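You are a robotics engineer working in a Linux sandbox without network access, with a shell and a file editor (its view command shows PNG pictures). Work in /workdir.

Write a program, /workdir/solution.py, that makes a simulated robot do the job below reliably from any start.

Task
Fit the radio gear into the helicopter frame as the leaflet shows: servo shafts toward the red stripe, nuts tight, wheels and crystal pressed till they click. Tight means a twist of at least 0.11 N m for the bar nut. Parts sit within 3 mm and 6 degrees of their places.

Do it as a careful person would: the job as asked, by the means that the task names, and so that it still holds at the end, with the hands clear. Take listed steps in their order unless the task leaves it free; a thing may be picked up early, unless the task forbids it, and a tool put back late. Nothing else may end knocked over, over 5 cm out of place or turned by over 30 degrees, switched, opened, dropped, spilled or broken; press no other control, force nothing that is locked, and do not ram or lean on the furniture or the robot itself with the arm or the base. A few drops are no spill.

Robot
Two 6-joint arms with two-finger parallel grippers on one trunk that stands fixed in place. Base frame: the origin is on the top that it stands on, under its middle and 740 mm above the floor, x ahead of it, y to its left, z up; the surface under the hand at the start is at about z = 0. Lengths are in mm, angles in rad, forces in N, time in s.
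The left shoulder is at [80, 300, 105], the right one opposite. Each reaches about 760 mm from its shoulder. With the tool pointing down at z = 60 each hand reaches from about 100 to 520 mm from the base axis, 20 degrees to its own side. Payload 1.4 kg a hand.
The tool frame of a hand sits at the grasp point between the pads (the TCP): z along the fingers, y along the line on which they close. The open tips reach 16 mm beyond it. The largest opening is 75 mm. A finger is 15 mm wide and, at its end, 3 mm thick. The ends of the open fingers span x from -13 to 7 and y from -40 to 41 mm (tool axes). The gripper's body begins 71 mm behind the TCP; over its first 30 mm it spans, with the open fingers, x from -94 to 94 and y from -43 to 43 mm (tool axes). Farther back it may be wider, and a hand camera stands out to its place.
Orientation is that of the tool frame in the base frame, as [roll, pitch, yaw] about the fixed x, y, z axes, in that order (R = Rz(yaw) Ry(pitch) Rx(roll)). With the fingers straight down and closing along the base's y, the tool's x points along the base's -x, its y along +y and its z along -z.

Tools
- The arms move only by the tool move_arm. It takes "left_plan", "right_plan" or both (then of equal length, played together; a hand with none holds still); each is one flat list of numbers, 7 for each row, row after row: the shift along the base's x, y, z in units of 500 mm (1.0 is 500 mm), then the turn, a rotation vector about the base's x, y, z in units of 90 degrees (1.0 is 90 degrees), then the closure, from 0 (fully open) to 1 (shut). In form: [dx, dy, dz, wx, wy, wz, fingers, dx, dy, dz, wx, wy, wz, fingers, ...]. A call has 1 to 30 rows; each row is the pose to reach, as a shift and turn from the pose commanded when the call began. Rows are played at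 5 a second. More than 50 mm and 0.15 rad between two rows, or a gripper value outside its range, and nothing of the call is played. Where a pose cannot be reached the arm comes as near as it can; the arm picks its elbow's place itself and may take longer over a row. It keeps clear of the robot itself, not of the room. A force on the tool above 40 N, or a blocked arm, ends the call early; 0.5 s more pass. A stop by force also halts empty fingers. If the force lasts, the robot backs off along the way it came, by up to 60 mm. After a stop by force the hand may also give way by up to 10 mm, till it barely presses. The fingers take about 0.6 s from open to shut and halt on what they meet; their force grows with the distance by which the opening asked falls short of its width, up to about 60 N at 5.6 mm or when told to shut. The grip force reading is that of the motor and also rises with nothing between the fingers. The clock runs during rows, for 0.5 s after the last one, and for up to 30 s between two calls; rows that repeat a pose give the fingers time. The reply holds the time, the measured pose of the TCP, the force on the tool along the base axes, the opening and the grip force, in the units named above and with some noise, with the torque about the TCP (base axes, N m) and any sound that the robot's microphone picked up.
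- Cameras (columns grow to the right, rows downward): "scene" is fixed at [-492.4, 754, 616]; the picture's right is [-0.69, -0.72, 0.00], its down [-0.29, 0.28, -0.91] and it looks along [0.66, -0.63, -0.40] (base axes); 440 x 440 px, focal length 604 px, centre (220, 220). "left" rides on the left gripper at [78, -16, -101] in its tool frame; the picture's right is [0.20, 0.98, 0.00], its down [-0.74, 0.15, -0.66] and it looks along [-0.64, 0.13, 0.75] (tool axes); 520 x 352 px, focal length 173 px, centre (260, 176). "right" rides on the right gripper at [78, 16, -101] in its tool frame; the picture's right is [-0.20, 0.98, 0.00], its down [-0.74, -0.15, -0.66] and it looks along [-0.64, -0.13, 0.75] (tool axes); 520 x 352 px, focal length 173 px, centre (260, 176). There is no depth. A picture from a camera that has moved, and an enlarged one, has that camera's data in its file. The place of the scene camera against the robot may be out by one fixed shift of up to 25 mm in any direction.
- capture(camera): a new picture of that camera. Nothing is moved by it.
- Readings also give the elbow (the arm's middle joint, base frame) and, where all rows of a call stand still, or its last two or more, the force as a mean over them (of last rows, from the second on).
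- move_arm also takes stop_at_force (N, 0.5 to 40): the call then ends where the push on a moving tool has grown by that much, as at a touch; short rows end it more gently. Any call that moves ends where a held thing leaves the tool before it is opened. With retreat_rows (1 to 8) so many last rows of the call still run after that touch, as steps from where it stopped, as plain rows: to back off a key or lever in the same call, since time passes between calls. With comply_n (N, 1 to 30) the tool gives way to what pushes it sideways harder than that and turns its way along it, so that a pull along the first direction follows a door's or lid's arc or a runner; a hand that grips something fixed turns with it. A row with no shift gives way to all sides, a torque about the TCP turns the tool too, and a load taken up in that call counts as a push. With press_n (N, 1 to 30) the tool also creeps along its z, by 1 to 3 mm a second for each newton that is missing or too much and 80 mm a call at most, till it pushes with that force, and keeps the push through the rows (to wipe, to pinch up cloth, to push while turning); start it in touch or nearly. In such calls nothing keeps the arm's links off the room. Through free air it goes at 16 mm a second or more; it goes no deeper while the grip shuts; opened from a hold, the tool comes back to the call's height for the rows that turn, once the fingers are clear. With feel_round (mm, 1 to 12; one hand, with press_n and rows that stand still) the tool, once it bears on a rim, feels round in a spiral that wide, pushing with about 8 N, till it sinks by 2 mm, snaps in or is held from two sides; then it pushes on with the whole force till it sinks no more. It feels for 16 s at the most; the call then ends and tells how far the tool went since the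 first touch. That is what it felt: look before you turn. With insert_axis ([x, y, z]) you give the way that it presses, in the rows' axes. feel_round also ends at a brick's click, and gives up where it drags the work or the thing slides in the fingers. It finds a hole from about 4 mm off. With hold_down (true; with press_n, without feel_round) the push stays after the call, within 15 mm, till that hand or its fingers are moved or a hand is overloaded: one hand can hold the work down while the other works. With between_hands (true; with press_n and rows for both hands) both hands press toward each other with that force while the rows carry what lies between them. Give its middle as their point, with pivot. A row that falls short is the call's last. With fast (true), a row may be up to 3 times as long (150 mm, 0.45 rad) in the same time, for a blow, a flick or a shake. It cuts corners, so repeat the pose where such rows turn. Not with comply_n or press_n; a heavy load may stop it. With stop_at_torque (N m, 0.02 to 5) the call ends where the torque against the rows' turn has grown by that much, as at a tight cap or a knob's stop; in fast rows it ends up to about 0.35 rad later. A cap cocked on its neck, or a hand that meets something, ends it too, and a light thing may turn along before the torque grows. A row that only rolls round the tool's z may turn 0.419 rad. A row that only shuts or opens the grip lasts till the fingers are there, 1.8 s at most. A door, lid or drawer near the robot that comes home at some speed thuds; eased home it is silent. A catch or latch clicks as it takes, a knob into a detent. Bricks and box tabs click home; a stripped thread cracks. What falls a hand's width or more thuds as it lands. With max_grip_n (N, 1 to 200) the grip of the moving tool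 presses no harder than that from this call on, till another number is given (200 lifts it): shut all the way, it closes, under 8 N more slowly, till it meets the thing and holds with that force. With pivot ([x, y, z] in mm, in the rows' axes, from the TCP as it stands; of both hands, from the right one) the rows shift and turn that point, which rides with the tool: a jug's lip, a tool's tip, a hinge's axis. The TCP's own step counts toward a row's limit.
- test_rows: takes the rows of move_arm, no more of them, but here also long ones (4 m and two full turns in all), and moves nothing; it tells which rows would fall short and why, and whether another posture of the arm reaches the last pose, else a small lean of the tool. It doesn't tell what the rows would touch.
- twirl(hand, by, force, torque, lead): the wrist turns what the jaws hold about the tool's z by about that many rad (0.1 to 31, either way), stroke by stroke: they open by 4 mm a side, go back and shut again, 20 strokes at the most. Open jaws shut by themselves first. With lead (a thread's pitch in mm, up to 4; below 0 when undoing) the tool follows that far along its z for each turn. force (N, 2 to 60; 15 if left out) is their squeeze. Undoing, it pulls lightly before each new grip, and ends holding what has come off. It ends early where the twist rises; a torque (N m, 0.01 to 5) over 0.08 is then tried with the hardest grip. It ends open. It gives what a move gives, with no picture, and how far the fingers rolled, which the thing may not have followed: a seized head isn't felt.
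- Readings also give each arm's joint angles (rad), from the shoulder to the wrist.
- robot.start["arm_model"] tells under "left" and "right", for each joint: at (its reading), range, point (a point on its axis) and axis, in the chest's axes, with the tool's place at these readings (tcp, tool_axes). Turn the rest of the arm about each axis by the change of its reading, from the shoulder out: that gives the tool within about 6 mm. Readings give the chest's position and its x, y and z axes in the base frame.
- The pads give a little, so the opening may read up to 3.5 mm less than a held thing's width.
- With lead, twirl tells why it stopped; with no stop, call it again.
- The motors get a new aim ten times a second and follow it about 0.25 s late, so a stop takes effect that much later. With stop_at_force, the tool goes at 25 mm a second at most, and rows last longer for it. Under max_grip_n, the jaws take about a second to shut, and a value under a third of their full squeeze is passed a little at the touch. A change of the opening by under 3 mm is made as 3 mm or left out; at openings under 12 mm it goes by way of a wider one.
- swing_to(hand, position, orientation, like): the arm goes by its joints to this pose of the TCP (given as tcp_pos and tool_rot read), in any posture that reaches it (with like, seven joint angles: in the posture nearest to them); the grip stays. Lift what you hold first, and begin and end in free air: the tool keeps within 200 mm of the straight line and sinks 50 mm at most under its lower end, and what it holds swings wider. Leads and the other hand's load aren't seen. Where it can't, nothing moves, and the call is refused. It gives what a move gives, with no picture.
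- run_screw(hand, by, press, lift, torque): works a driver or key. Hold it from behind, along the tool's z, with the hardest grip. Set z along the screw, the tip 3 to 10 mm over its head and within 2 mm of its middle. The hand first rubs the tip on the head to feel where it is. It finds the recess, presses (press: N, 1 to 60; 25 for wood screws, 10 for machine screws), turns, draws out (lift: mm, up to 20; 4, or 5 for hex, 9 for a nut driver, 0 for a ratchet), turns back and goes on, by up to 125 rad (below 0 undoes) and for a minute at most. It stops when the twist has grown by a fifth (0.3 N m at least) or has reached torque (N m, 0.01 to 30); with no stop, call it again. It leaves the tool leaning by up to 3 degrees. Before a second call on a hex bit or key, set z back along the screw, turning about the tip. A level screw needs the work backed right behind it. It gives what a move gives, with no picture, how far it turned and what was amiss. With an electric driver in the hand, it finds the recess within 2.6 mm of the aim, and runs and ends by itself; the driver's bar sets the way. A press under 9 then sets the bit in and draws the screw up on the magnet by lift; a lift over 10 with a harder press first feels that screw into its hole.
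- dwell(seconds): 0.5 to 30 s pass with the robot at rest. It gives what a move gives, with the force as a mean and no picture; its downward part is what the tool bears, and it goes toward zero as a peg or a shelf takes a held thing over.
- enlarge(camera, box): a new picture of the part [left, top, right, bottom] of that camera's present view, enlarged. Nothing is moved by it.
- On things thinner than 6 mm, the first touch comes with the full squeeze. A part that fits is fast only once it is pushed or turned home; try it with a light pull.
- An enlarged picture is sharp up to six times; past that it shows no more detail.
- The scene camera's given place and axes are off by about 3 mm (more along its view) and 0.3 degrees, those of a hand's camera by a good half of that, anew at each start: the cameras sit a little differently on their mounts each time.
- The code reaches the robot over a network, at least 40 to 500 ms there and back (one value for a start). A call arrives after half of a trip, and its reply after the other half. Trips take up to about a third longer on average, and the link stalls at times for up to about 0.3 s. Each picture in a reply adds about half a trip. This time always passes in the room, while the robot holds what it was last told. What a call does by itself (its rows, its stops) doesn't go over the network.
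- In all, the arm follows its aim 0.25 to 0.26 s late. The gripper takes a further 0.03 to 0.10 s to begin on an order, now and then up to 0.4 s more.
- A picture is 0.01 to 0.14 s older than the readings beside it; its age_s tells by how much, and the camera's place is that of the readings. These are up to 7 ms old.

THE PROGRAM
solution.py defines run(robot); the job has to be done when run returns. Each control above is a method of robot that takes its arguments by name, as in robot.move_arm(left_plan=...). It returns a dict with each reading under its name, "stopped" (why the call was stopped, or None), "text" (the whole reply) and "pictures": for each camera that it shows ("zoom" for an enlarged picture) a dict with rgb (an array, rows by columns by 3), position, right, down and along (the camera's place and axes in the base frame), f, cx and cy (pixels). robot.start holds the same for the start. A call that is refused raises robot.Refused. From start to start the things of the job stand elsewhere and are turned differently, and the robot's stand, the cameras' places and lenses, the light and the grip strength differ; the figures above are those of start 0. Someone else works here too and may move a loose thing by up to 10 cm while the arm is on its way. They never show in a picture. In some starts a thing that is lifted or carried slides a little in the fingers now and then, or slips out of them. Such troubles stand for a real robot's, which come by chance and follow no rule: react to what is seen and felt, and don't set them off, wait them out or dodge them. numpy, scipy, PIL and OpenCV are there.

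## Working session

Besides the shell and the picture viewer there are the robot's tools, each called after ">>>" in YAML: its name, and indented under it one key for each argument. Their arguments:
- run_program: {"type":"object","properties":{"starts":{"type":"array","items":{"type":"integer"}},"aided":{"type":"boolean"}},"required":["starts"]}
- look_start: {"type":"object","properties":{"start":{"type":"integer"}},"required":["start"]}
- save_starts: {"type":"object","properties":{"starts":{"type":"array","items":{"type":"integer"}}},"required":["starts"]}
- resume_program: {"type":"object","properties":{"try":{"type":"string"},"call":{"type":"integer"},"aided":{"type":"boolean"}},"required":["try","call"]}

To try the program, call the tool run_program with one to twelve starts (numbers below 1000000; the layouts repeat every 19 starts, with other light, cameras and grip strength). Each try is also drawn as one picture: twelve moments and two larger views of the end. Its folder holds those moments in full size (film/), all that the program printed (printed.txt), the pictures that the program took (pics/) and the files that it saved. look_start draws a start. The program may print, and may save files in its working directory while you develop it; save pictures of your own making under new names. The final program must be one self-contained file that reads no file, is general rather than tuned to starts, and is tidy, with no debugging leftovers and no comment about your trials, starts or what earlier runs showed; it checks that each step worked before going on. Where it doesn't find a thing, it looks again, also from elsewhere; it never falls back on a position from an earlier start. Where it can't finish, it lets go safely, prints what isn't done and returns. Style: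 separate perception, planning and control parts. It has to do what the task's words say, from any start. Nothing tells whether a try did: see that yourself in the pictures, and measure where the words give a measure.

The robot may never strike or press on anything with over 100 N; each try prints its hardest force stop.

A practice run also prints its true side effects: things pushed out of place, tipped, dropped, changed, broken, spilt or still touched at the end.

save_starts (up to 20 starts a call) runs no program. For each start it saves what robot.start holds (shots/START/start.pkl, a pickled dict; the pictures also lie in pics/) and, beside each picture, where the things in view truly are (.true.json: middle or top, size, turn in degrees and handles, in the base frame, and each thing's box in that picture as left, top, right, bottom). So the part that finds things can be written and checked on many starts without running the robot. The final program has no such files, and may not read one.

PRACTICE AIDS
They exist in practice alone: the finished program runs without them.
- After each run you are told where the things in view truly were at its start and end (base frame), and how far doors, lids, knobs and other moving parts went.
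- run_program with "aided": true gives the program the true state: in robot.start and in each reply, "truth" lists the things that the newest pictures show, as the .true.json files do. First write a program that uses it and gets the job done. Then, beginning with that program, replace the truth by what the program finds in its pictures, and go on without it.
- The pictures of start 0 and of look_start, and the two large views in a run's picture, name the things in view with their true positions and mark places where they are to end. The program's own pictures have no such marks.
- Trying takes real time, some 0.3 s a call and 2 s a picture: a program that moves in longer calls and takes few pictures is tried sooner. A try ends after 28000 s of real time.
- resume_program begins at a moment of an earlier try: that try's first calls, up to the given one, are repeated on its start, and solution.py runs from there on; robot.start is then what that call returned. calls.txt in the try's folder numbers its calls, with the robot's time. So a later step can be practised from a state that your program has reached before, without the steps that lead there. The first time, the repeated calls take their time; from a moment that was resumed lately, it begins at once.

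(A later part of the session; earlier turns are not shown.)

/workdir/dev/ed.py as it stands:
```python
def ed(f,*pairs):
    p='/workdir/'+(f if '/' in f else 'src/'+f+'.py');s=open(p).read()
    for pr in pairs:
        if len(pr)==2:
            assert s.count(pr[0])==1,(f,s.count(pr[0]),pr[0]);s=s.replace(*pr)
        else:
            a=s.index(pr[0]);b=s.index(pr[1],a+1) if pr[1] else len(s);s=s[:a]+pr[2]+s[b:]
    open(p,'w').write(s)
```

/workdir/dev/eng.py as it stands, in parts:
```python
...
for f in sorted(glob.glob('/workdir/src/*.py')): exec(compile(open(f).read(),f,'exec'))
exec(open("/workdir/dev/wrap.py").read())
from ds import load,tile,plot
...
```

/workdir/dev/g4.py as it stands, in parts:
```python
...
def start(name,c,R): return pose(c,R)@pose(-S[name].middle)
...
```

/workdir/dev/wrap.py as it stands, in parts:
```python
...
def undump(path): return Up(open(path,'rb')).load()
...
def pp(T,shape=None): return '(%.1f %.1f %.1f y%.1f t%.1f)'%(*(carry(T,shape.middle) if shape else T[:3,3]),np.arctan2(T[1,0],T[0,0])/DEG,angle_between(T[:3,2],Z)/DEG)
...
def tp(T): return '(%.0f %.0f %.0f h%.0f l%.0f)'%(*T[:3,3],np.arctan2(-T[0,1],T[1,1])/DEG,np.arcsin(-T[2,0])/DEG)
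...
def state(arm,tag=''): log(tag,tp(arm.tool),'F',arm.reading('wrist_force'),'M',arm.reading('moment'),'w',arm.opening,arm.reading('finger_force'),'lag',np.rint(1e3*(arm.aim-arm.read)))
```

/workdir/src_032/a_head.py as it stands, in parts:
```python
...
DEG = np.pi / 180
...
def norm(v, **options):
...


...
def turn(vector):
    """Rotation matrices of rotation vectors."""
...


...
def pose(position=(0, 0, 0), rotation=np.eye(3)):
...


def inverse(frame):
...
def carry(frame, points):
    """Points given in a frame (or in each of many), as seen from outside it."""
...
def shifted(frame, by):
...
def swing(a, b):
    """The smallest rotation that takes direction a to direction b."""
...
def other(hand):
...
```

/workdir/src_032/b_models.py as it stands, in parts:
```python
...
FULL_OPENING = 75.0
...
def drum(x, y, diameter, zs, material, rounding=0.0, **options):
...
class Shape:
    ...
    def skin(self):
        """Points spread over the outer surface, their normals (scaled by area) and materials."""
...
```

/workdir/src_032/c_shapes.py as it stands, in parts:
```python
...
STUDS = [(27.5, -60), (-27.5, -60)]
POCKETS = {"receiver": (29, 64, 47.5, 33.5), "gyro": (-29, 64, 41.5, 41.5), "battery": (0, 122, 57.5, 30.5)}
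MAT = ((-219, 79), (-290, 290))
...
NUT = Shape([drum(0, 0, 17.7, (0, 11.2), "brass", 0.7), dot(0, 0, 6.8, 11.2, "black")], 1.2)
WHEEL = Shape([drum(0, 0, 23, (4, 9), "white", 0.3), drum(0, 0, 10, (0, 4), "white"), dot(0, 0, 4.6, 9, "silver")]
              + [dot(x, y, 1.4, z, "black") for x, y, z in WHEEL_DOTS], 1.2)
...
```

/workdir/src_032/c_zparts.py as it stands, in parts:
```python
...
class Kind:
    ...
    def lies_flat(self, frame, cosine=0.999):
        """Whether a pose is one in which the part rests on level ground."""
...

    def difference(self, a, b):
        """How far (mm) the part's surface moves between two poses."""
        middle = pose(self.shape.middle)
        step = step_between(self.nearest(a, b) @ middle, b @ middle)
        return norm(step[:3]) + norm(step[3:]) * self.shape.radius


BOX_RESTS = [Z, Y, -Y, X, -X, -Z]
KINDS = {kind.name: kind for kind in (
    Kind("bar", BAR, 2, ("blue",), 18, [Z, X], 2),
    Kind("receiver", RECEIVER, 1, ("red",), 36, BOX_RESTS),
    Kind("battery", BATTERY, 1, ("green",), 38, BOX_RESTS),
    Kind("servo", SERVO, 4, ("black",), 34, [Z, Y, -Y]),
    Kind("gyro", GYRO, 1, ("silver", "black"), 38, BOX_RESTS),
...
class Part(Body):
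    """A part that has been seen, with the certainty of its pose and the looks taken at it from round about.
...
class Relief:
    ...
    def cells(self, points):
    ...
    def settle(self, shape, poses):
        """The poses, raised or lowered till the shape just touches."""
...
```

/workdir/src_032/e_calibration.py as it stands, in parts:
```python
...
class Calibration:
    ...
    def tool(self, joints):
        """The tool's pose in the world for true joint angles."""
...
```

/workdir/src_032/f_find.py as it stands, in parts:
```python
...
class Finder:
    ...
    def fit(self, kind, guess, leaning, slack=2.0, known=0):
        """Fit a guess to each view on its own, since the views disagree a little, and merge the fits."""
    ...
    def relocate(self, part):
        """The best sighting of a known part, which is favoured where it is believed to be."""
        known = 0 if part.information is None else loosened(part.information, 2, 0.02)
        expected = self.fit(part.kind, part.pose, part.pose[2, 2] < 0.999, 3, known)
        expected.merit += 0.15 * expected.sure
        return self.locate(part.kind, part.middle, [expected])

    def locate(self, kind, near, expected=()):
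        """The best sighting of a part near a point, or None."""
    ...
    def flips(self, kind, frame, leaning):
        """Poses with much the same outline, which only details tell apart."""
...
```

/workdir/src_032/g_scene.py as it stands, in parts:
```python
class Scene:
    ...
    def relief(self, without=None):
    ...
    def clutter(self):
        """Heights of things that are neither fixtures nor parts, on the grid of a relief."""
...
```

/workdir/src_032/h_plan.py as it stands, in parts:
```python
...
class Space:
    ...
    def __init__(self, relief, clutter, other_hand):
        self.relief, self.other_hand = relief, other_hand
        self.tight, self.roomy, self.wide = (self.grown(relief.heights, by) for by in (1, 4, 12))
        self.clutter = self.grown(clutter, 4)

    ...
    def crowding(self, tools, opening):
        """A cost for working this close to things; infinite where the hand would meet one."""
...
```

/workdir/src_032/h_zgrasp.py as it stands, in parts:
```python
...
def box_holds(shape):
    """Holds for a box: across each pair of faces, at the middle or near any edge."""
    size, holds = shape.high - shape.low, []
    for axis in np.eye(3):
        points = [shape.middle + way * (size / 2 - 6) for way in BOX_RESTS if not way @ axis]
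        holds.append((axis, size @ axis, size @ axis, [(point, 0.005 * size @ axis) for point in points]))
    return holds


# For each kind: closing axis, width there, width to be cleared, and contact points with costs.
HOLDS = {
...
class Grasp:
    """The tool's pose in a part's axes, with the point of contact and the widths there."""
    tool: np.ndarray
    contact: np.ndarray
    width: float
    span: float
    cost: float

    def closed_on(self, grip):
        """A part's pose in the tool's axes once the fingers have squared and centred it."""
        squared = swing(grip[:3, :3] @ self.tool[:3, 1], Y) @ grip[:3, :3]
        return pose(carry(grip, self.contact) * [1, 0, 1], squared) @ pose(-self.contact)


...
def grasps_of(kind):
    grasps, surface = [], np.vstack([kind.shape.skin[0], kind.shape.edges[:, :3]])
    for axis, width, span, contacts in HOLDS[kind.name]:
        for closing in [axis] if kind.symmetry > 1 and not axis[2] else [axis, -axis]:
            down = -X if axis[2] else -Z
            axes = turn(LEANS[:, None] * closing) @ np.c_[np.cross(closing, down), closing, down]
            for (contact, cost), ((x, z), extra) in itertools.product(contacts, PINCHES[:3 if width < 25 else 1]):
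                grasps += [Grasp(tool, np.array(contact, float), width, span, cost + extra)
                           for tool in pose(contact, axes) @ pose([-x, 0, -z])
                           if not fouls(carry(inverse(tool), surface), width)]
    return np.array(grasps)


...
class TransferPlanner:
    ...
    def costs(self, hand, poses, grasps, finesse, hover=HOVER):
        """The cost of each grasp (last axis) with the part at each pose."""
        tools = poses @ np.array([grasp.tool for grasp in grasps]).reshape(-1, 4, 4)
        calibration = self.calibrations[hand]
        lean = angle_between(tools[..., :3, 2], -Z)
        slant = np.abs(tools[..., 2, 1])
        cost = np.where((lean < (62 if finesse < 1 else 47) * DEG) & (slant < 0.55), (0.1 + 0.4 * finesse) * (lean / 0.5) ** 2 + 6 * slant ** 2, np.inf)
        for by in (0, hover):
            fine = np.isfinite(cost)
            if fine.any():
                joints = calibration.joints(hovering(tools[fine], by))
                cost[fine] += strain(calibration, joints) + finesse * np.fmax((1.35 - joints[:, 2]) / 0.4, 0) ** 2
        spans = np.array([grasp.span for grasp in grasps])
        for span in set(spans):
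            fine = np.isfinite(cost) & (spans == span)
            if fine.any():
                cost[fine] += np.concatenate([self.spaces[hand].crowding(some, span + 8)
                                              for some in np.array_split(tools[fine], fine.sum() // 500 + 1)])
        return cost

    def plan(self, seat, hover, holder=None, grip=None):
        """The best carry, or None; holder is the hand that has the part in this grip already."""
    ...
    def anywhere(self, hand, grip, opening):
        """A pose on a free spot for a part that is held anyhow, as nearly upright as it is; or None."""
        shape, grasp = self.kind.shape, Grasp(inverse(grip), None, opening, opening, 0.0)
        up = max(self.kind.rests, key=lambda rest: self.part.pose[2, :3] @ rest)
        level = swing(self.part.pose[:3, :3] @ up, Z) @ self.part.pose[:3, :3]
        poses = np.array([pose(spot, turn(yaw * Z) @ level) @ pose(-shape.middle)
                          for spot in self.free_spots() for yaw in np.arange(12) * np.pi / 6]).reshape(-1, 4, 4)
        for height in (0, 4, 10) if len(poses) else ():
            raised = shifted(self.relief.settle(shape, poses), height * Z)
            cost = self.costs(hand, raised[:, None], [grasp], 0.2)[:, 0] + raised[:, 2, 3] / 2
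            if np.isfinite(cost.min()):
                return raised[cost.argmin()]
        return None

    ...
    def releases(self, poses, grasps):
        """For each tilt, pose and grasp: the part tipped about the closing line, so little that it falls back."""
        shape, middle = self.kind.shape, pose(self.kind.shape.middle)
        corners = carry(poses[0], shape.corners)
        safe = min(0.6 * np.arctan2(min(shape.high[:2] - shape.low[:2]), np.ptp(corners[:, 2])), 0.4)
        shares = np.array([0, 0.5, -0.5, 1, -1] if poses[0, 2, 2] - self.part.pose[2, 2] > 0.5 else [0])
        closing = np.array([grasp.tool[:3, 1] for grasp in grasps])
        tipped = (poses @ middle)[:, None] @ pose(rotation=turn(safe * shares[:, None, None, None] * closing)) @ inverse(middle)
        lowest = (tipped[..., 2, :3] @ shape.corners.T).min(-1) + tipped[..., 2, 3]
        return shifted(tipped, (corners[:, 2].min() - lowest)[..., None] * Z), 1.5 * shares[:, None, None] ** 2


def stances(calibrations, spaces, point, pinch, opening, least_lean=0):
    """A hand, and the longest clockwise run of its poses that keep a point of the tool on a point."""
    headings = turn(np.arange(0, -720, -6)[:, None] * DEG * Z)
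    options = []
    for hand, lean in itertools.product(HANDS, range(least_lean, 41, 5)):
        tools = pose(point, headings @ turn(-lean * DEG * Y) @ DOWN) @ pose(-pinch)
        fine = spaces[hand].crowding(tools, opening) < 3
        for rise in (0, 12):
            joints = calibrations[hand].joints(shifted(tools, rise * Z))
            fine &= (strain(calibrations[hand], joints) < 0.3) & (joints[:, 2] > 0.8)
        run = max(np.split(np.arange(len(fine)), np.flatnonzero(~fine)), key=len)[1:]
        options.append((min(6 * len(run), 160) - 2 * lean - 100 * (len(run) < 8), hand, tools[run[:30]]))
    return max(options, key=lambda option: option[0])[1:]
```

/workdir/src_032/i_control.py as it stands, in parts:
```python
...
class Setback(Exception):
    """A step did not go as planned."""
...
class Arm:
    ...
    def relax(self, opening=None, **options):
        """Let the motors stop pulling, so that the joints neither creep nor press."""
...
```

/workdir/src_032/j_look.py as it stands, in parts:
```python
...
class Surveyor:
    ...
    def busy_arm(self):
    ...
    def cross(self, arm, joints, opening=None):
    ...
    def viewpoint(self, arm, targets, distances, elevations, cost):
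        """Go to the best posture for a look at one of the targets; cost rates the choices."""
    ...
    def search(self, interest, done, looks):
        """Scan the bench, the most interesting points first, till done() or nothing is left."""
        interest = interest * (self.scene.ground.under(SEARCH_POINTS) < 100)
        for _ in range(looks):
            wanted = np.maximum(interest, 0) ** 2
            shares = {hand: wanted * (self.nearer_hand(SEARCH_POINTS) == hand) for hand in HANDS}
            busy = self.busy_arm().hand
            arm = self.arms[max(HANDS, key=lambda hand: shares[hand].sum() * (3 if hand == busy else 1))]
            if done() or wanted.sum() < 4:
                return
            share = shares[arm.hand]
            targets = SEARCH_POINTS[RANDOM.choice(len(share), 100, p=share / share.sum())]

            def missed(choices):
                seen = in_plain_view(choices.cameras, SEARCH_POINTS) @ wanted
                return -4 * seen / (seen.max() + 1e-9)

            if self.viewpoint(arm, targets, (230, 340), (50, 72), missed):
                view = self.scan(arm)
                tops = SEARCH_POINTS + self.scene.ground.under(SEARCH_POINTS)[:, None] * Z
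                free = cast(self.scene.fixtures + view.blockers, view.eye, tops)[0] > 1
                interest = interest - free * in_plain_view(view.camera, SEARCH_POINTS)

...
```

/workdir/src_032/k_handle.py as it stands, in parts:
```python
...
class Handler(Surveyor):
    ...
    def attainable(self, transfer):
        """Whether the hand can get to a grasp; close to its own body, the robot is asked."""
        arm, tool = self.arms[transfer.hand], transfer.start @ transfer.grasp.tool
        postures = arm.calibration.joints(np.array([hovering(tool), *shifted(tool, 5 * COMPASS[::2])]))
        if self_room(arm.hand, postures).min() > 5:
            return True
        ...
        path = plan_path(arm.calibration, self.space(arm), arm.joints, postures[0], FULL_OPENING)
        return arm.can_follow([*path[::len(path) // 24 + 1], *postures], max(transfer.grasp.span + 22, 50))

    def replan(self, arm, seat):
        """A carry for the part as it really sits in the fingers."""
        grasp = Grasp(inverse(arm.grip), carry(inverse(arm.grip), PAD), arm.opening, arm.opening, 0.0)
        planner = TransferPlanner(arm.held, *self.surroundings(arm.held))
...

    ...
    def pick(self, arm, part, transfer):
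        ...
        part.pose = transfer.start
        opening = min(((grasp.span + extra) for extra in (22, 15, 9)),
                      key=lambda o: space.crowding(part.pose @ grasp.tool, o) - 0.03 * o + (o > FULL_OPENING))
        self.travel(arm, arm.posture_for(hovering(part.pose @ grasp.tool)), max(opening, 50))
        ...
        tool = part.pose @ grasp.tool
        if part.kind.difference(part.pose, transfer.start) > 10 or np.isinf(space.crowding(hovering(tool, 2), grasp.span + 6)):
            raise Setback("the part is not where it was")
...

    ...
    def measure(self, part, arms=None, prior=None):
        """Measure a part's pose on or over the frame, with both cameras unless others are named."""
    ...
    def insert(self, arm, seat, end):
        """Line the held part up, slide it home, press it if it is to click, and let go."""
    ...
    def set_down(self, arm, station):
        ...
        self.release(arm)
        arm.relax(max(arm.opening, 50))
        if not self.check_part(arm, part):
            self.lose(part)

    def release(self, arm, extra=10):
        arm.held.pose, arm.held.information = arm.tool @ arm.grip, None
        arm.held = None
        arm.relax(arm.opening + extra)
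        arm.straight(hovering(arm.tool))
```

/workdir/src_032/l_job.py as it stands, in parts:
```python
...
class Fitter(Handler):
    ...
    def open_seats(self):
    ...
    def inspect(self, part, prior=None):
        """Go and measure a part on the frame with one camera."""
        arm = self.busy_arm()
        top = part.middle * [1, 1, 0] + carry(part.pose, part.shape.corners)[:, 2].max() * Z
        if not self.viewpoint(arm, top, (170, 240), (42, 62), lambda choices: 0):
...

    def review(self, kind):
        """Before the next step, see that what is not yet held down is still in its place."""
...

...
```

View /workdir/pics/a.png

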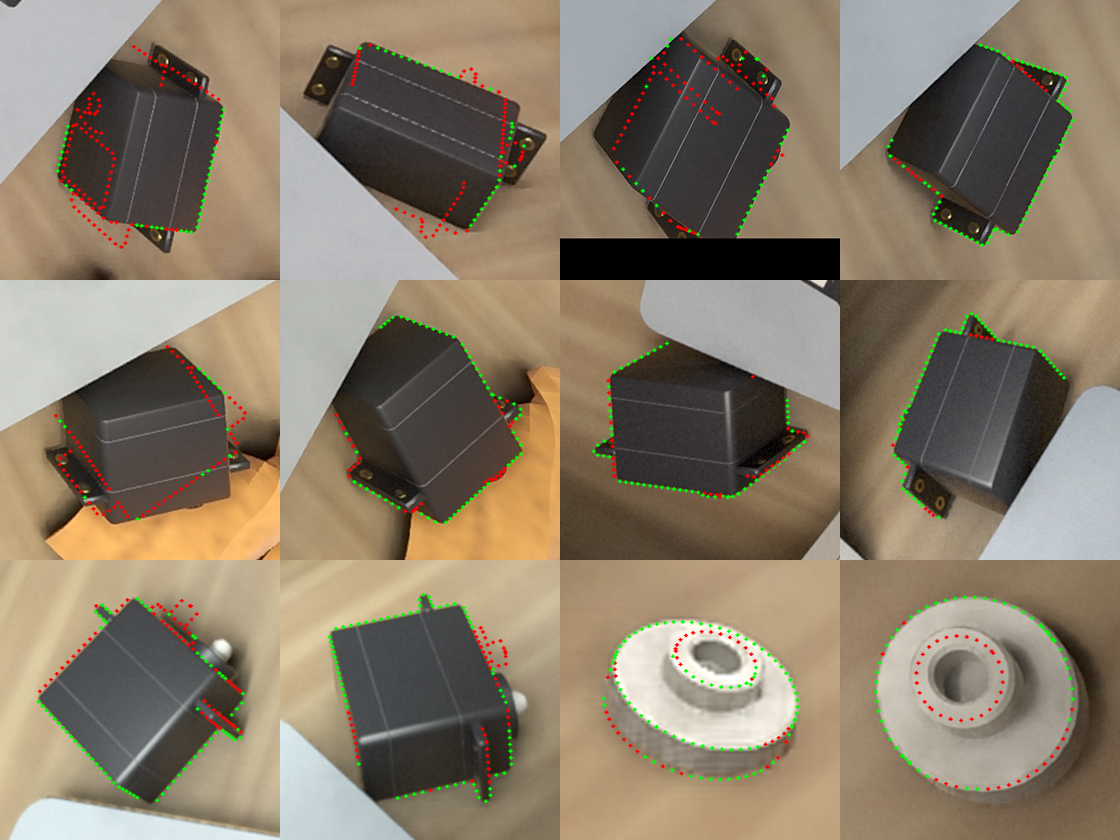

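```bash
cd /workdir && cat > /tmp/e8.py <<'E'
import sys;sys.path.insert(0,'/workdir/dev')
from ed import ed
ed('c_shapes',('drum(0, 0, 10, (0, 4), "white")','drum(0, 0, 11, (0, 4), "white")'))
ed('h_zgrasp',('holds.append((axis, size @ axis, size @ axis,','holds.append((axis, size @ axis,'),
('# For each kind: closing axis','    "receiver"','''# For each kind: closing axis, width there, and contact points with costs.
HOLDS = {
    "servo": [(Y, 20, [((0, 0, 30.5), 0), ((0, 0, 33), 0.25), ((0, 0, 22), 0.1)]),
              (X, 54.3, [((0, y, 27.2), 0.05 * abs(y)) for y in (4, -4, 7, -7)]),
              (X, 40, [((0, y, z), 0.5) for y in (7, -7) for z in (5, 16)]),
              (Z, 36, [((-10, y, 18), 0.7) for y in (7, -7)])],
    "bar": [(X, 16, [((0, 0, 8), 0), ((0, 0, 11), 0.2)]), (Y, 16, [((0, 0, 12.5), 0.5)]),
            (Z, 16, [((0, 0, 8), 0.4)])],
    "nut": [(Y, 17.7, [((0, 0, 6), 0), ((0, 0, 8), 0.2)]), (Z, 11.2, [((3, 0, 5.6), 0.6)])],
    "wheel": [(Y, 23, [((0, 0, 6), 0), ((0, 0, 7.5), 0.3), ((0, 0, 4.5), 0.5)])],
    "crystal": [(Y, 12, [((0, 0, 17), 0), ((1, 0, 16.5), 0.2), ((-1, 0, 16.5), 0.2)]), (X, 6, [((0, 0, 17), 0.1)])],
'''),
('and the widths there','and the width there'),('    span: float\n',''),
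('for axis, width, span, contacts in','for axis, width, contacts in'),
('PINCHES[:3 if width < 25 else 1]','PINCHES[:1 if kind.rests is BOX_RESTS else 3]'),
('width, span, cost + extra','width, cost + extra'),
('''        spans = np.array([grasp.span for grasp in grasps])
        for span in set(spans):
            fine = np.isfinite(cost) & (spans == span)
''','''        widths = np.array([grasp.width for grasp in grasps])
        for width in set(widths):
            fine = np.isfinite(cost) & (widths == width)
'''),('crowding(some, span + 8)','crowding(some, width + 8)'),
('None, opening, opening, 0.0','None, opening, 0.0'),
('''        corners = carry(poses[0], shape.corners)
        safe''','def stances','''        corners, weight = carry(poses, shape.corners), carry(poses, shape.skin[0].mean(0))
        floor = corners[..., 2].min()
        feet = np.where(corners[..., 2:] < floor + 1, corners - weight[:, None], 0)
        shares = np.array([0, 0.5, -0.5, 1, -1] if poses[0, 2, 2] - self.part.pose[2, 2] > 0.5 else [0])[:, None, None]
        closing = np.array([grasp.tool[:3, 1] for grasp in grasps])
        falling = np.sign(shares)[..., None] * np.cross(closing @ np.swapaxes(poses[:, :3, :3], 1, 2), Z)
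        toppling = np.arctan2((falling @ np.swapaxes(feet, 1, 2)).max(-1), weight[0, 2] - floor)
        tilts = shares * np.minimum(0.6 * toppling, 0.35)
        tipped = (poses @ middle)[:, None] @ pose(rotation=turn(tilts[..., None] * closing)) @ inverse(middle)
        lowest = (tipped[..., 2, :3] @ shape.corners.T).min(-1) + tipped[..., 2, 3]
        return shifted(tipped, (floor - lowest)[..., None] * Z), 1.5 * shares ** 2


'''))
ed('k_handle',('max(transfer.grasp.span + 22, 50)','max(transfer.grasp.width + 22, 50)'),
('arm.opening, arm.opening, 0.0','arm.opening, 0.0'),
('((grasp.span + extra) for extra in (22, 15, 9))','(min(grasp.width + extra, FULL_OPENING) for extra in (22, 15, 9))'),
(' - 0.03 * o + (o > FULL_OPENING))',' - 0.03 * o)'),('grasp.span + 6','grasp.width + 6'),
('''    def release(self, arm, extra=10):
''','''    def release(self, arm):
        """Open the fingers wide enough to pass what stands out above them, and draw back."""
        span = 2 * np.abs(carry(arm.grip, arm.held.shape.corners)[:, 1]).max()
'''),('arm.relax(arm.opening + extra)','arm.relax(12 + span if arm.opening + 5 < span < 63 else arm.opening + 10)'))
ed('f_find',('''        expected = self.fit(part.kind, part.pose, part.pose[2, 2] < 0.999, 3, known)
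        expected.merit += 0.15 * expected.sure
        return self.locate(part.kind, part.middle, [expected])
''','''        kind, leaning = part.kind, part.pose[2, 2] < 0.999
        expected = [self.fit(kind, part.pose, leaning, 3, known)]
        expected += [self.fit(kind, flip, leaning) for flip in self.flips(kind, expected[0].pose, leaning)]
        return self.locate(kind, part.middle, [replace(s, merit=s.merit + 0.15 * s.sure) for s in expected])
'''))
ed('l_job',('''        arm = self.busy_arm()
        top =''','    def review','''        busy = self.busy_arm()
        top = part.middle * [1, 1, 0] + carry(part.pose, part.shape.corners)[:, 2].max() * Z
        for arm in [busy, self.arms[other(busy.hand)]] * 2:
            if self.viewpoint(arm, top, (170, 240), (42, 62), lambda choices: 0):
                return self.measure(part, [arm], prior)
        raise Setback("there is no place to look from")

'''))
E
python3 /tmp/e8.py && grep -n 'span' src/*.py | cut -c1-80; cat > dev/w12.py <<'E'
from eng import *
print({k:len(grasps_of(v)) for k,v in KINDS.items()})
for n,at in ((199,(-56,-321)),(207,(-53,-315)),(211,(-138,-318)),(202,(106,-259)),(208,(56,-319)),(203,(-156,-252)),(206,(-251,-269))):
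    S=undump(sorted(glob.glob('../runs/032_start%d/d/*state.pkl'%n))[-1]);L=[]
    for f in sorted(glob.glob('../runs/032_start%d/d/*loc_%s.pkl'%(n,'wheel' if n==206 else 'servo'))):
        v,b,kind,near,r=undump(f)
        if norm(near[:2]-at)<30 and r: L.append(r);K=kind
    r=max(L,key=lambda r:r.support);S.scene.parts=[p for p in S.scene.parts if p.seat or p.kind is not K];p=Part(K.shape,r.pose,K);S.scene.parts.append(p)
    for _ in range(4):
        t=time.time();r=S.plan(p,S.open_seats()[0],[])
        print(n,pp(p.pose),r and (r.hand[0],r.final,round(float(r.cost),1),r.grasp.width,r.grasp.contact.tolist(),tp(r.start@r.grasp.tool),tp(r.end@r.grasp.tool),pp(r.end)[-6:]),'%.0fs'%(time.time()-t))
        if not r or r.final: break
        up=max(K.rests,key=lambda u:((r.end@K.twins)[:,2,:3]@u).max());E=max(r.end@K.twins,key=lambda T:T[2,:3]@up)
        p.pose=S.scene.relief(p).settle(K.shape,pose(E[:3,3],swing(E[:3,:3]@up,Z)@E[:3,:3]))
E
cd dev; python3 w12.py
```

```text
src/k_handle.py:227:        span = 2 * np.abs(carry(arm.grip, arm.held.shape.cor
src/k_handle.py:230:        arm.relax(12 + span if arm.opening + 5 < span < 63 e
{'bar': 606, 'receiver': 1728, 'battery': 1728, 'servo': 4332, 'gyro': 1728, 'wheel': 648, 'nut': 864, 'crystal': 864}
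199 (-66.6 -304.1 10.2 y-144.2 t90.0) ('r', False, 9.2, 40, [0.0, -7.0, 5.0], '(-67 -304 30 h126 l-5)', '(-86 -251 42 h-30 l-5)', 't90.0)') 16s
199 (-85.9 -251.0 22.0 y60.0 t90.0) ('r', False, 5.2, 54.3, [0.0, -4.0, 27.2], '(-115 -234 35 h150 l-35)', '(-115 -246 49 h30 l47)', ' t8.4)') 16s
199 (-107.8 -241.6 12.0 y-60.0 t0.0) ('r', True, 1.3, 20, [0.0, 0.0, 33.0], '(-110 -238 55 h-60 l20)', '(-4 -120 69 h-0 l20)', ' t0.0)') 0s
207 (-60.4 -296.3 9.5 y21.7 t88.8) ('r', False, 8.5, 54.3, [0.0, 4.0, 27.2], '(-52 -318 24 h-68 l21)', '(-174 -79 36 h60 l20)', 't90.0)') 11s
207 (-186.0 -99.1 22.0 y150.0 t90.0) ('l', False, 4.6, 54.3, [0.0, 4.0, 27.2], '(-169 -69 34 h-120 l45)', '(-170 -72 50 h60 l-37)', ' t8.4)') 12s
207 (-173.4 -77.2 12.0 y-30.0 t0.0) ('l', True, 0.7, 20, [0.0, 0.0, 33.0], '(-176 -76 56 h-30 l15)', '(-3 -120 70 h-0 l15)', ' t0.0)') 0s
211 (-131.5 -297.1 9.8 y-18.5 t90.0) None 0s
202 (85.1 -266.3 6.1 y107.3 t89.1) ('r', False, 8.8, 54.3, [0.0, 4.0, 27.2], '(106 -260 20 h17 l26)', '(-105 -160 36 h-60 l25)', 't90.0)') 15s
202 (-116.0 -140.9 22.0 y30.0 t90.0) ('r', False, 4.8, 54.3, [0.0, 4.0, 27.2], '(-99 -170 35 h-60 l-35)', '(-118 -160 46 h-0 l55)', ' t0.0)') 15s
202 (-105.0 -160.0 12.0 y90.0 t0.0) ('r', True, 1.1, 20, [0.0, 0.0, 33.0], '(-105 -164 55 h90 l20)', '(-4 -120 69 h-0 l20)', ' t0.0)') 0s
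208 (66.3 -301.1 8.2 y-29.0 t88.6) ('r', False, 7.6, 54.3, [0.0, 7.0, 27.2], '(52 -328 26 h61 l19)', '(-187 -113 50 h150 l-53)', 't16.9)') 14s
208 (-180.5 -116.8 12.0 y60.0 t0.0) ('r', True, 1.2, 20, [0.0, 0.0, 33.0], '(-182 -120 55 h60 l20)', '(-4 -120 69 h-0 l20)', ' t0.0)') 0s
203 (-155.2 -252.4 22.1 y-119.9 t90.0) ('l', False, 4.3, 54.3, [0.0, 4.0, 27.2], '(-186 -235 33 h-30 l50)', '(-169 -230 48 h60 l-40)', ' t0.0)') 15s
203 (-175.0 -240.0 12.0 y-30.0 t0.0) ('l', True, 0.6, 20, [0.0, 0.0, 33.0], '(-177 -239 56 h-30 l10)', '(-2 -120 70 h-0 l10)', ' t0.0)') 0s
206 (-248.8 -268.3 9.0 y103.9 t180.0) ('l', False, 9.4, 23, [0.0, 0.0, 4.5], '(-251 -261 16 h-76 l50)', '(-170 -231 32 h60 l-35)', 't94.6)') 9s
206 (-172.8 -236.1 23.6 y-119.8 t90.0) ('r', True, 3.2, 23, [0.0, 0.0, 6.0], '(-180 -248 31 h60 l45)', '(11 -128 79 h-75 l-45)', ' t0.0)') 4s
```

```bash
cd /workdir && cat > /tmp/e9.py <<'E'
import sys;sys.path.insert(0,'/workdir/dev')
from ed import ed
ed('c_zparts',('''    def difference(self''','''    def levelled(self, frame):
        """The pose into which the part falls from this one, tipping about its lowest point."""
        ups = np.swapaxes((frame @ self.twins)[:, :3, :3] @ np.transpose(self.rests), 1, 2).reshape(-1, 3)
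        lowest = min(carry(frame, self.shape.corners), key=lambda corner: corner[2])
        return pose(lowest, swing(ups[ups[:, 2].argmax()], Z)) @ pose(-lowest) @ frame

    def difference(self'''))
ed('f_find',('part.kind, part.pose[2, 2] < 0.999','part.kind, not part.kind.lies_flat(part.pose, 0.9999)'))
ed('k_handle',('''        arm.relax(max(arm.opening, 50))
''','''        arm.relax(max(arm.opening, 50))
        part.pose = self.scene.relief(part).settle(part.shape, part.kind.levelled(part.pose))
'''))
ed('h_zgrasp',('''        up = max(self.kind.rests, key=lambda rest: self.part.pose[2, :3] @ rest)
        level = swing(self.part.pose[:3, :3] @ up, Z) @ self.part.pose[:3, :3]
''','''        level = self.kind.levelled(self.part.pose)[:3, :3]
'''),('''        cost = np.where((lean <''','        for by in','''        grazing = np.maximum(-tools[..., 2, 0] - 0.42, 0) / 0.25
        cost = (0.1 + 0.4 * finesse) * (lean / 0.5) ** 2 + 6 * slant ** 2 + (finesse >= 1) * finesse * grazing ** 2
        cost[(lean > (62 if finesse < 1 else 47) * DEG) | (slant > 0.55)] = np.inf
'''))
E
python3 /tmp/e9.py; cd dev; python3 - <<'E'
from eng import *
S=undump(sorted(glob.glob('../runs/032_start211/d/*state.pkl'))[-1]);C=S.scene.clutter()
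print(list(range(-185,-85,10)))
for y in range(-285,-365,-10): print(y,[int(C[S.scene.ground.cells(np.array([x,y,0.]))]) for x in range(-185,-85,10)])
E
cd ..; ./lg2 032:211 240 560 | grep 'plan\|study' | cut -c1-150 | head -12;  ./lg2 032:201 186 205 | cut -c1-130; ./lg2 032:198 430 441 | cut -c1-130;./lg 032:198 438 441 | cut -c1-130
```

```text
[-185, -175, -165, -155, -145, -135, -125, -115, -105, -95]
-285 [0, 0, 0, 0, 0, 0, 0, 0, 0, 0]
-295 [0, 0, 0, 0, 40, 40, 40, 0, 0, 0]
-305 [0, 0, 0, 0, 130, 130, 130, 0, 0, 0]
-315 [0, 0, 0, 0, 130, 130, 130, 14, 0, 0]
-325 [0, 0, 0, 130, 130, 130, 130, 14, 0, 0]
-335 [0, 0, 130, 130, 130, 130, 130, 14, 0, 0]
-345 [0, 0, 130, 130, 130, 130, 130, 14, 0, 0]
-355 [0, 0, 130, 130, 130, 130, 130, 130, 130, 130]
510 plan servo ('right', False, (10.25), [0.0, 4.0, 11.0], 40, '(-135 -307 25 h72 l-5)', '(-165 -206 37 h-30 l-5)', '(-155.9 -211.0 22.0 y-120.0 t90.0
510 * study
518 plan servo ('right', False, (10.13), [0.0, 4.0, 11.0], 40, '(-136 -307 25 h72 l0)', '(-165 -206 37 h-30 l-0)', '(-155.9 -211.0 22.0 y-120.0 t90.0)
536 plan servo ('right', False, (6.08), [0.0, 4.0, 11.0], 40, '(-172 -204 34 h-30 l35)', '(-187 -193 35 h150 l-40)', '(-179.8 -197.2 14.5 y60.0 t14.7)
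554 plan servo ('right', False, (8.92), [0.0, 4.0, 11.0], 40, '(-165 -208 37 h150 l-0)', '(-165 -206 37 h-30 l-0)', '(-155.9 -211.0 22.0 y-120.0 t90.0
186 track servo 2 (0.5 -39.9 26.1 y-0.4 t0.4) 0.85 190 moved 1.84
186 INSTALLED servo ['(0.5 -39.9 26.1 y-0.4 t0.4)']
186 plan servo ('right', True, (2.75), [0.0, 0.0, 30.5], 20, '(-32 -277 55 h116 l35)', '(-4 -80 69 h-0 l35)', '(0.0 -80.0 26.0 y0.
186 plan servo ('right', False, (4.28), [0.0, 0.0, 30.5], 20, '(47 -242 53 h17 l15)', '(-177 -101 53 h30 l15)', '(-175.0 -100.0 12
190 locate servo 1 (-31.0 -273.5 34.0 y114.3 t0.1) sup 0.68 agr 0.33 sh 1.00 m 0.50 False
190 * lose
190 SETBACK the part is gone ['install', 'supply', 'deliver', 'pick']
190 * recover
192 * seek
195 locate servo 1 (-29.8 -274.9 33.9 y114.4 t0.0) sup 0.88 agr 0.58 sh 1.00 m 1.01 True
196 plan servo ('right', False, (4.28), [0.0, 0.0, 30.5], 20, '(47 -242 53 h17 l15)', '(-177 -101 53 h30 l15)', '(-175.0 -100.0 12
196 plan servo ('right', True, (3.72), [0.0, 0.0, 30.5], 20, '(-28 -279 55 h114 l35)', '(-4 -80 69 h-0 l35)', '(0.0 -80.0 26.0 y0.
199 locate servo 1 (-30.9 -274.2 34.2 y114.2 t0.0) sup 0.67 agr 0.31 sh 1.00 m 0.46 False
199 * lose
199 SETBACK the part is gone ['install', 'supply', 'deliver', 'pick']
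199 * recover
201 * seek
204 locate servo 1 (-29.5 -275.0 34.0 y114.4 t0.0) sup 0.88 agr 0.56 sh 1.00 m 1.05 True
205 plan servo ('right', False, (4.28), [0.0, 0.0, 30.5], 20, '(47 -242 53 h17 l15)', '(-177 -101 53 h30 l15)', '(-175.0 -100.0 12
205 plan servo ('right', False, (4.06), [0.0, 0.0, 30.5], 20, '(-29 -275 53 h114 l-0)', '(-175 -100 54 h-0 l-0)', '(-175.0 -100.0 
430 track nut 1 (26.6 -59.6 94.3 y-30.1 t0.4) 0.84 68 moved 0.3
430 grip nut w 16.0 [ 0.1 0. -0.2 0.1 0.3 -0. ]
434 track nut 2 (24.7 -59.1 95.8 y-30.1 t0.5) 0.81 133 moved 2.14
438 track nut 2 (27.3 -59.5 77.6 y-30.1 t0.4) 0.78 124 moved 0.54
438 aligned -0.38
439 stroke 4.6 (23 -58 92 h-30 l28) F [-2. 1.8 1.7] M [ 0. -0.07 0.02] w 16.0 26.2 lag [ 1. 26. -4. 0. -1. -1.]
441 SETBACK the frame is not where it was ['supply', 'deliver', 'insert', 'measure']
441 * recover
438 gauge [-0.48 -0.53 -0.15 0.09 -0.03 0.03] 0.76 46
438 gauge [-0.53 -0.5 -0.06 0.1 -0.17 0.08] 0.77 46
438 track nut 2 (27.3 -59.5 77.6 y-30.1 t0.4) 0.78 124 moved 0.54
438 aligned -0.38
439 stroke 4.6 (23 -58 92 h-30 l28) F [-2. 1.8 1.7] M [ 0. -0.07 0.02] w 16.0 26.2 lag [ 1. 26. -4. 0. -1. -1.]
440 gauge [-0.06 -0.06 -0.11 0.04 -0.02 -0.02] 0.58 315
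440 gauge [-0.11 -0.02 -0.19 0.06 -0.02 -0.03] 0.58 315
441 gauge [-1.42 -1.27 0.13 0.04 -0.1 0.05] 0.74 45
441 gauge [-2.01 -0.69 0.58 0.28 -0.01 0.07] 0.62 25
441 SETBACK the frame is not where it was ['supply', 'deliver', 'insert', 'measure']
441 * recover
```

```bash
cd /workdir && f(){ ./lg 032:$1 $2 $3 | grep -v 'gauge\|recover' | cut -c1-135 | tail -$4; echo; }; f 200 410 421 6; f 201 648 657 6; f 208 100 110 6; for s in 204 205; do ./lg 032:$s | grep -B9 'INSTALLED bar' | tail -9 | grep 'track\|INST' | cut -c1-100; done; ./lg 032:201 | grep  'track gyro' | tail -5; f 205 1480 1624 99 | grep -v 'glide\|release\|set_down\|creep' | awk '!/track/ || n++%3==0' | head -36
```

```text
411 plan nut ('left', True, (0.09), [0.0, 0.0, 6.0], 17.7, '(-90 -128 29 h-56 l-5)', '(27 -61 87 h-120 l-5)', '(27.5 -60.0 70.3 y-120.0
415 locate nut 1 (-89.9 -126.6 17.8 y-56.1 t0.0) sup 0.80 agr 0.73 sh 1.00 m 1.45 True
417 glide l [ -1 32 84 -114 3 4] err [ -2.5 -7.9 -19.4 36.6 6.2 -3. ] [-2.8 -0.5 8. ]
419 glide l [ -1 7 17 -36 -7 2] err [ 0.4 -14.6 -11.3 28.3 4.8 -2.9] [-2.3 0.6 8. ]
421 glide l [ -2 15 11 -28 -5 2] err [ -3.7 -22.5 -2.4 13.4 -4.1 -3.8] [-1. -0.1 8.1]
421 SETBACK the hand did not get there ['supply', 'deliver', 'pick', 'reach']

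648 plan nut ('left', True, (1.2), [0.0, 0.0, 6.0], 17.7, '(-310 -60 17 h-19 l-10)', '(-27 -58 87 h75 l-10)', '(-27.5 -60.0 70.3 y75.0 
651 locate nut 1 (-309.8 -56.0 5.8 y-18.8 t0.0) sup 0.76 agr 0.81 sh 1.00 m 1.39 True
653 glide l [ 12 50 77 -122 0 16] err [ -0.3 -10.6 -10.7 25. 10.3 -0.2] [-2.1 0.3 6.1]
655 glide l [ 1 12 8 -26 -10 0] err [ 1.8 -16.3 -6.1 21.7 6.4 1.2] [-1.1 1. 6.2]
657 glide l [ 0 17 7 -25 -5 -1] err [ -0.3 -17.2 -5.5 21.6 3.7 -0.9] [-1.3 1.1 6.2]
657 SETBACK the hand did not get there ['supply', 'deliver', 'pick', 'reach']

100 plan servo ('left', True, (3.27), [0.0, 0.0, 30.5], 20, '(-66 -201 55 h3 l40)', '(-5 0 69 h-0 l40)', '(0.0 0.0 26.0 y0.0 t0.0)')
104 locate servo 1 (-60.3 -200.3 33.8 y0.2 t0.0) sup 0.80 agr 0.77 sh 1.00 m 1.01 True
106 glide l [ 1 -38 206 -184 11 44] err [-1.1 -1.1 -6.2 6.2 2. -5.9] [-0.7 -0.9 2. ]
108 glide l [ 0 3 3 -2 -4 3] err [-0.4 -7.5 -0.9 -3.4 1.6 5.3] [ 0.2 -1.2 4.2]
110 glide l [ 0 6 3 2 -2 -4] err [ 0.3 -9.1 1.9 -3.2 0.6 2.5] [ 0.4 -0.5 4.2]
110 SETBACK the hand did not get there ['supply', 'deliver', 'pick', 'reach']

418 track bar 2 (27.3 -59.6 75.3 y-0.2 t0.5) 0.92 333 moved 1.11
423 track bar 2 (27.3 -60.2 54.4 y-0.2 t1.0) 0.86 377 moved 4.57
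423 INSTALLED bar ['(27.3 -60.2 54.4 y-0.2 t1.0)']
599 track bar 2 (-27.6 -59.9 75.9 y-180.0 t0.3) 0.94 381 moved 0.26
604 track bar 2 (-28.2 -60.5 54.9 y-179.9 t0.1) 0.94 452 moved 1.37
604 INSTALLED bar ['(-28.2 -60.5 54.9 y-179.9 t0.1)']
1364 track gyro 2 (-29.7 65.1 35.2 y0.2 t0.7) 0.77 289 moved 0.47
1368 track gyro 2 (-29.0 63.8 37.6 y-0.1 t0.3) 0.79 285 moved 0.44
1373 track gyro 2 (-27.7 63.7 38.4 y-0.2 t0.7) 0.81 286 moved 0.18
1376 track gyro 2 (-28.5 64.4 27.4 y-0.2 t0.6) 0.78 253 moved 0.96
1381 track gyro 2 (-28.1 64.0 26.1 y-1.2 t0.5) 0.87 286 moved 1.35
1481 locate crystal 1 (-176.2 -139.3 15.5 y-29.9 t87.7) sup 0.83 agr 0.85 sh 1.00 m 1.35 True
1481 plan crystal ('right', False, (4.7), [0.0, 0.0, 17.0], 12, '(-186 -134 28 h150 l-38)', '(-175 -153 34 h90 l50)', '(-175.0 -140.0 1
1484 locate crystal 1 (-177.0 -139.7 16.1 y145.2 t88.1) sup 0.71 agr 0.88 sh 1.00 m 0.99 True
1490 track crystal 1 (-168.6 -145.9 48.1 y143.8 t87.7) 0.73 88 moved 0.75
1490 grip crystal w 11.3 [ 0.4 0.2 -0.2 -0.5 -0.4 0.9]
1493 grip crystal w 11.3 [ 0.9 0.2 -1.5 0.1 -4.9 0. ]
1495 stroke 5.8 (-174 -149 37 h90 l45) F [-1.8 -1.4 2.9] M [-0.04 -0.05 -0.01] w 11.3 26.2 lag [-0. 21. -2. 3. -4. -1.]
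1499 locate crystal 1 (-174.6 -139.0 22.8 y89.8 t0.6) sup 0.89 agr 0.89 sh 1.00 m 1.82 True
1499 plan crystal ('left', True, (0.59), [0.0, 0.0, 17.0], 12, '(-174 -135 40 h-90 l20)', '(25 64 71 h-0 l20)', '(29.0 64.0 43.5 y0.0 t
1503 locate crystal 1 (-172.9 -142.2 22.9 y-87.8 t0.6) sup 0.72 agr 0.88 sh 1.00 m 1.34 True
1510 grip crystal w 11.3 [-0.7 0.7 -0.6 0.6 -2.4 0.1]
1513 track crystal 1 (27.6 64.3 64.9 y-0.4 t0.7) 0.77 99 moved 2.07
1513 grip crystal w 11.3 [ 1. -0.6 -1.5 -0.5 -0.1 0.2]
1526 track crystal 2 (29.6 63.5 51.6 y-0.1 t2.6) 0.71 213 moved 0.59
1535 aligned 3.92
1536 stroke 8.9 (28 64 75 h0 l17) F [-1.8 0.9 2.9] M [ 0.03 -0.03 0.02] w 11.3 31.4 lag [ 1. 33. -0. -5. 1. 1.]
1538 track crystal 2 (29.1 64.2 48.3 y0.2 t1.6) 0.74 211 moved 0.59
1539 stroke -5.0 (28 64 79 h0 l18) F [ 1.8 -0.6 -0.4] M [-0.01 -0.01 0. ] w 11.3 31.8 lag [ 0. -28. -8. 3. -1. -1.]
1542 aligned 6.92
1543 stroke 11.9 (28 64 74 h0 l17) F [-2.3 0.7 3. ] M [0. 0. 0.01] w 11.3 31.5 lag [ 1. 33. 0. -5. 1. -0.]
1546 stroke -5.0 (28 65 76 h1 l18) F [ 1.7 -1.2 -1.2] M [-0.03 0. -0.01] w 11.3 31.4 lag [ -1. -34. -7. 3. -2. -1.]
1549 track crystal 2 (29.9 64.0 53.0 y0.3 t0.1) 0.79 207 moved 0.3
1549 aligned 4.89
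1550 stroke 9.9 (28 65 74 h0 l17) F [-2.2 1.4 2.1] M [ 0.02 -0.04 -0.01] w 11.3 31.8 lag [-0. 34. -2. -3. 0. -1.]
1553 stroke -5.0 (28 65 79 h1 l18) F [ 1.4 -0.9 -0.5] M [ 0.01 -0.02 -0.01] w 11.3 31.5 lag [ 0. -27. -8. 3. 0. -0.]
1561 track crystal 2 (29.7 63.8 54.8 y0.3 t0.4) 0.75 208 moved 0.13
1561 aligned 6.7
1562 stroke 11.7 (27 63 73 h0 l17) F [-0.7 0.6 0.9] M [0. 0.05 0.01] w 11.3 31.8 lag [ 2. 29. 1. -5. 1. 1.]
1565 stroke -5.0 (28 65 78 h1 l18) F [ 1.9 -0.6 -0.1] M [-0.03 0.02 0.01] w 11.3 31.8 lag [ -1. -26. -8. 3. -1. 0.]
1566 SETBACK the part does not go in ['install', 'supply', 'deliver', 'insert']
1568 * unload
1574 stroke 5.4 (-141 -79 40 h1 l19) F [-2.2 2.7 3.3] M [-0.06 -0.03 0. ] w 11.3 31.6 lag [-1. 30. -4. -0. 0. 0.]
1578 locate crystal 1 (-138.0 -79.6 22.6 y0.9 t0.1) sup 0.79 agr 0.83 sh 1.00 m 1.43 True
1580 plan crystal ('left', True, (0.59), [0.0, 0.0, 17.0], 12, '(-142 -80 39 h1 l20)', '(25 64 71 h-0 l20)', '(29.0 64.0 43.5 y0.0 t0.0
1583 locate crystal 1 (-137.2 -79.2 22.6 y0.9 t0.1) sup 0.80 agr 0.84 sh 1.00 m 1.47 True
1589 grip crystal w 11.3 [ 1. -0.2 -2.2 -1. -2.9 -0.3]
```

```bash
cd /workdir; ls; wc -l src/*.py; cat build.sh; cat dev/ed.py
```

```text
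build.sh
dev
lay.py
lg
lg2
mem.log
mont.py
pics
runs
shots
solution.py
src
src_028
src_032
st
start0
   110 src/a_head.py
   241 src/b_models.py
    84 src/c_shapes.py
   153 src/c_zparts.py
   272 src/d_fit.py
   117 src/e_calibration.py
   353 src/f_find.py
    46 src/g_scene.py
   176 src/h_plan.py
   248 src/h_zgrasp.py
   283 src/i_control.py
   238 src/j_look.py
   234 src/k_handle.py
   238 src/l_job.py
  2793 total
#!/bin/bash
cd /workdir
if [ -z "$1" ]; then cat src/*.py > solution.py; else cat src/*.py dev/wrap.py "$@" > solution.py; fi
python3 -c "import runpy;runpy.run_path('solution.py')"
def ed(f,*pairs):
    p='/workdir/'+(f if '/' in f else 'src/'+f+'.py');s=open(p).read()
    for pr in pairs:
        if len(pr)==2:
            assert s.count(pr[0])==1,(f,s.count(pr[0]),pr[0]);s=s.replace(*pr)
        else:
            a=s.index(pr[0]);b=s.index(pr[1],a+1) if pr[1] else len(s);s=s[:a]+pr[2]+s[b:]
    open(p,'w').write(s)
```

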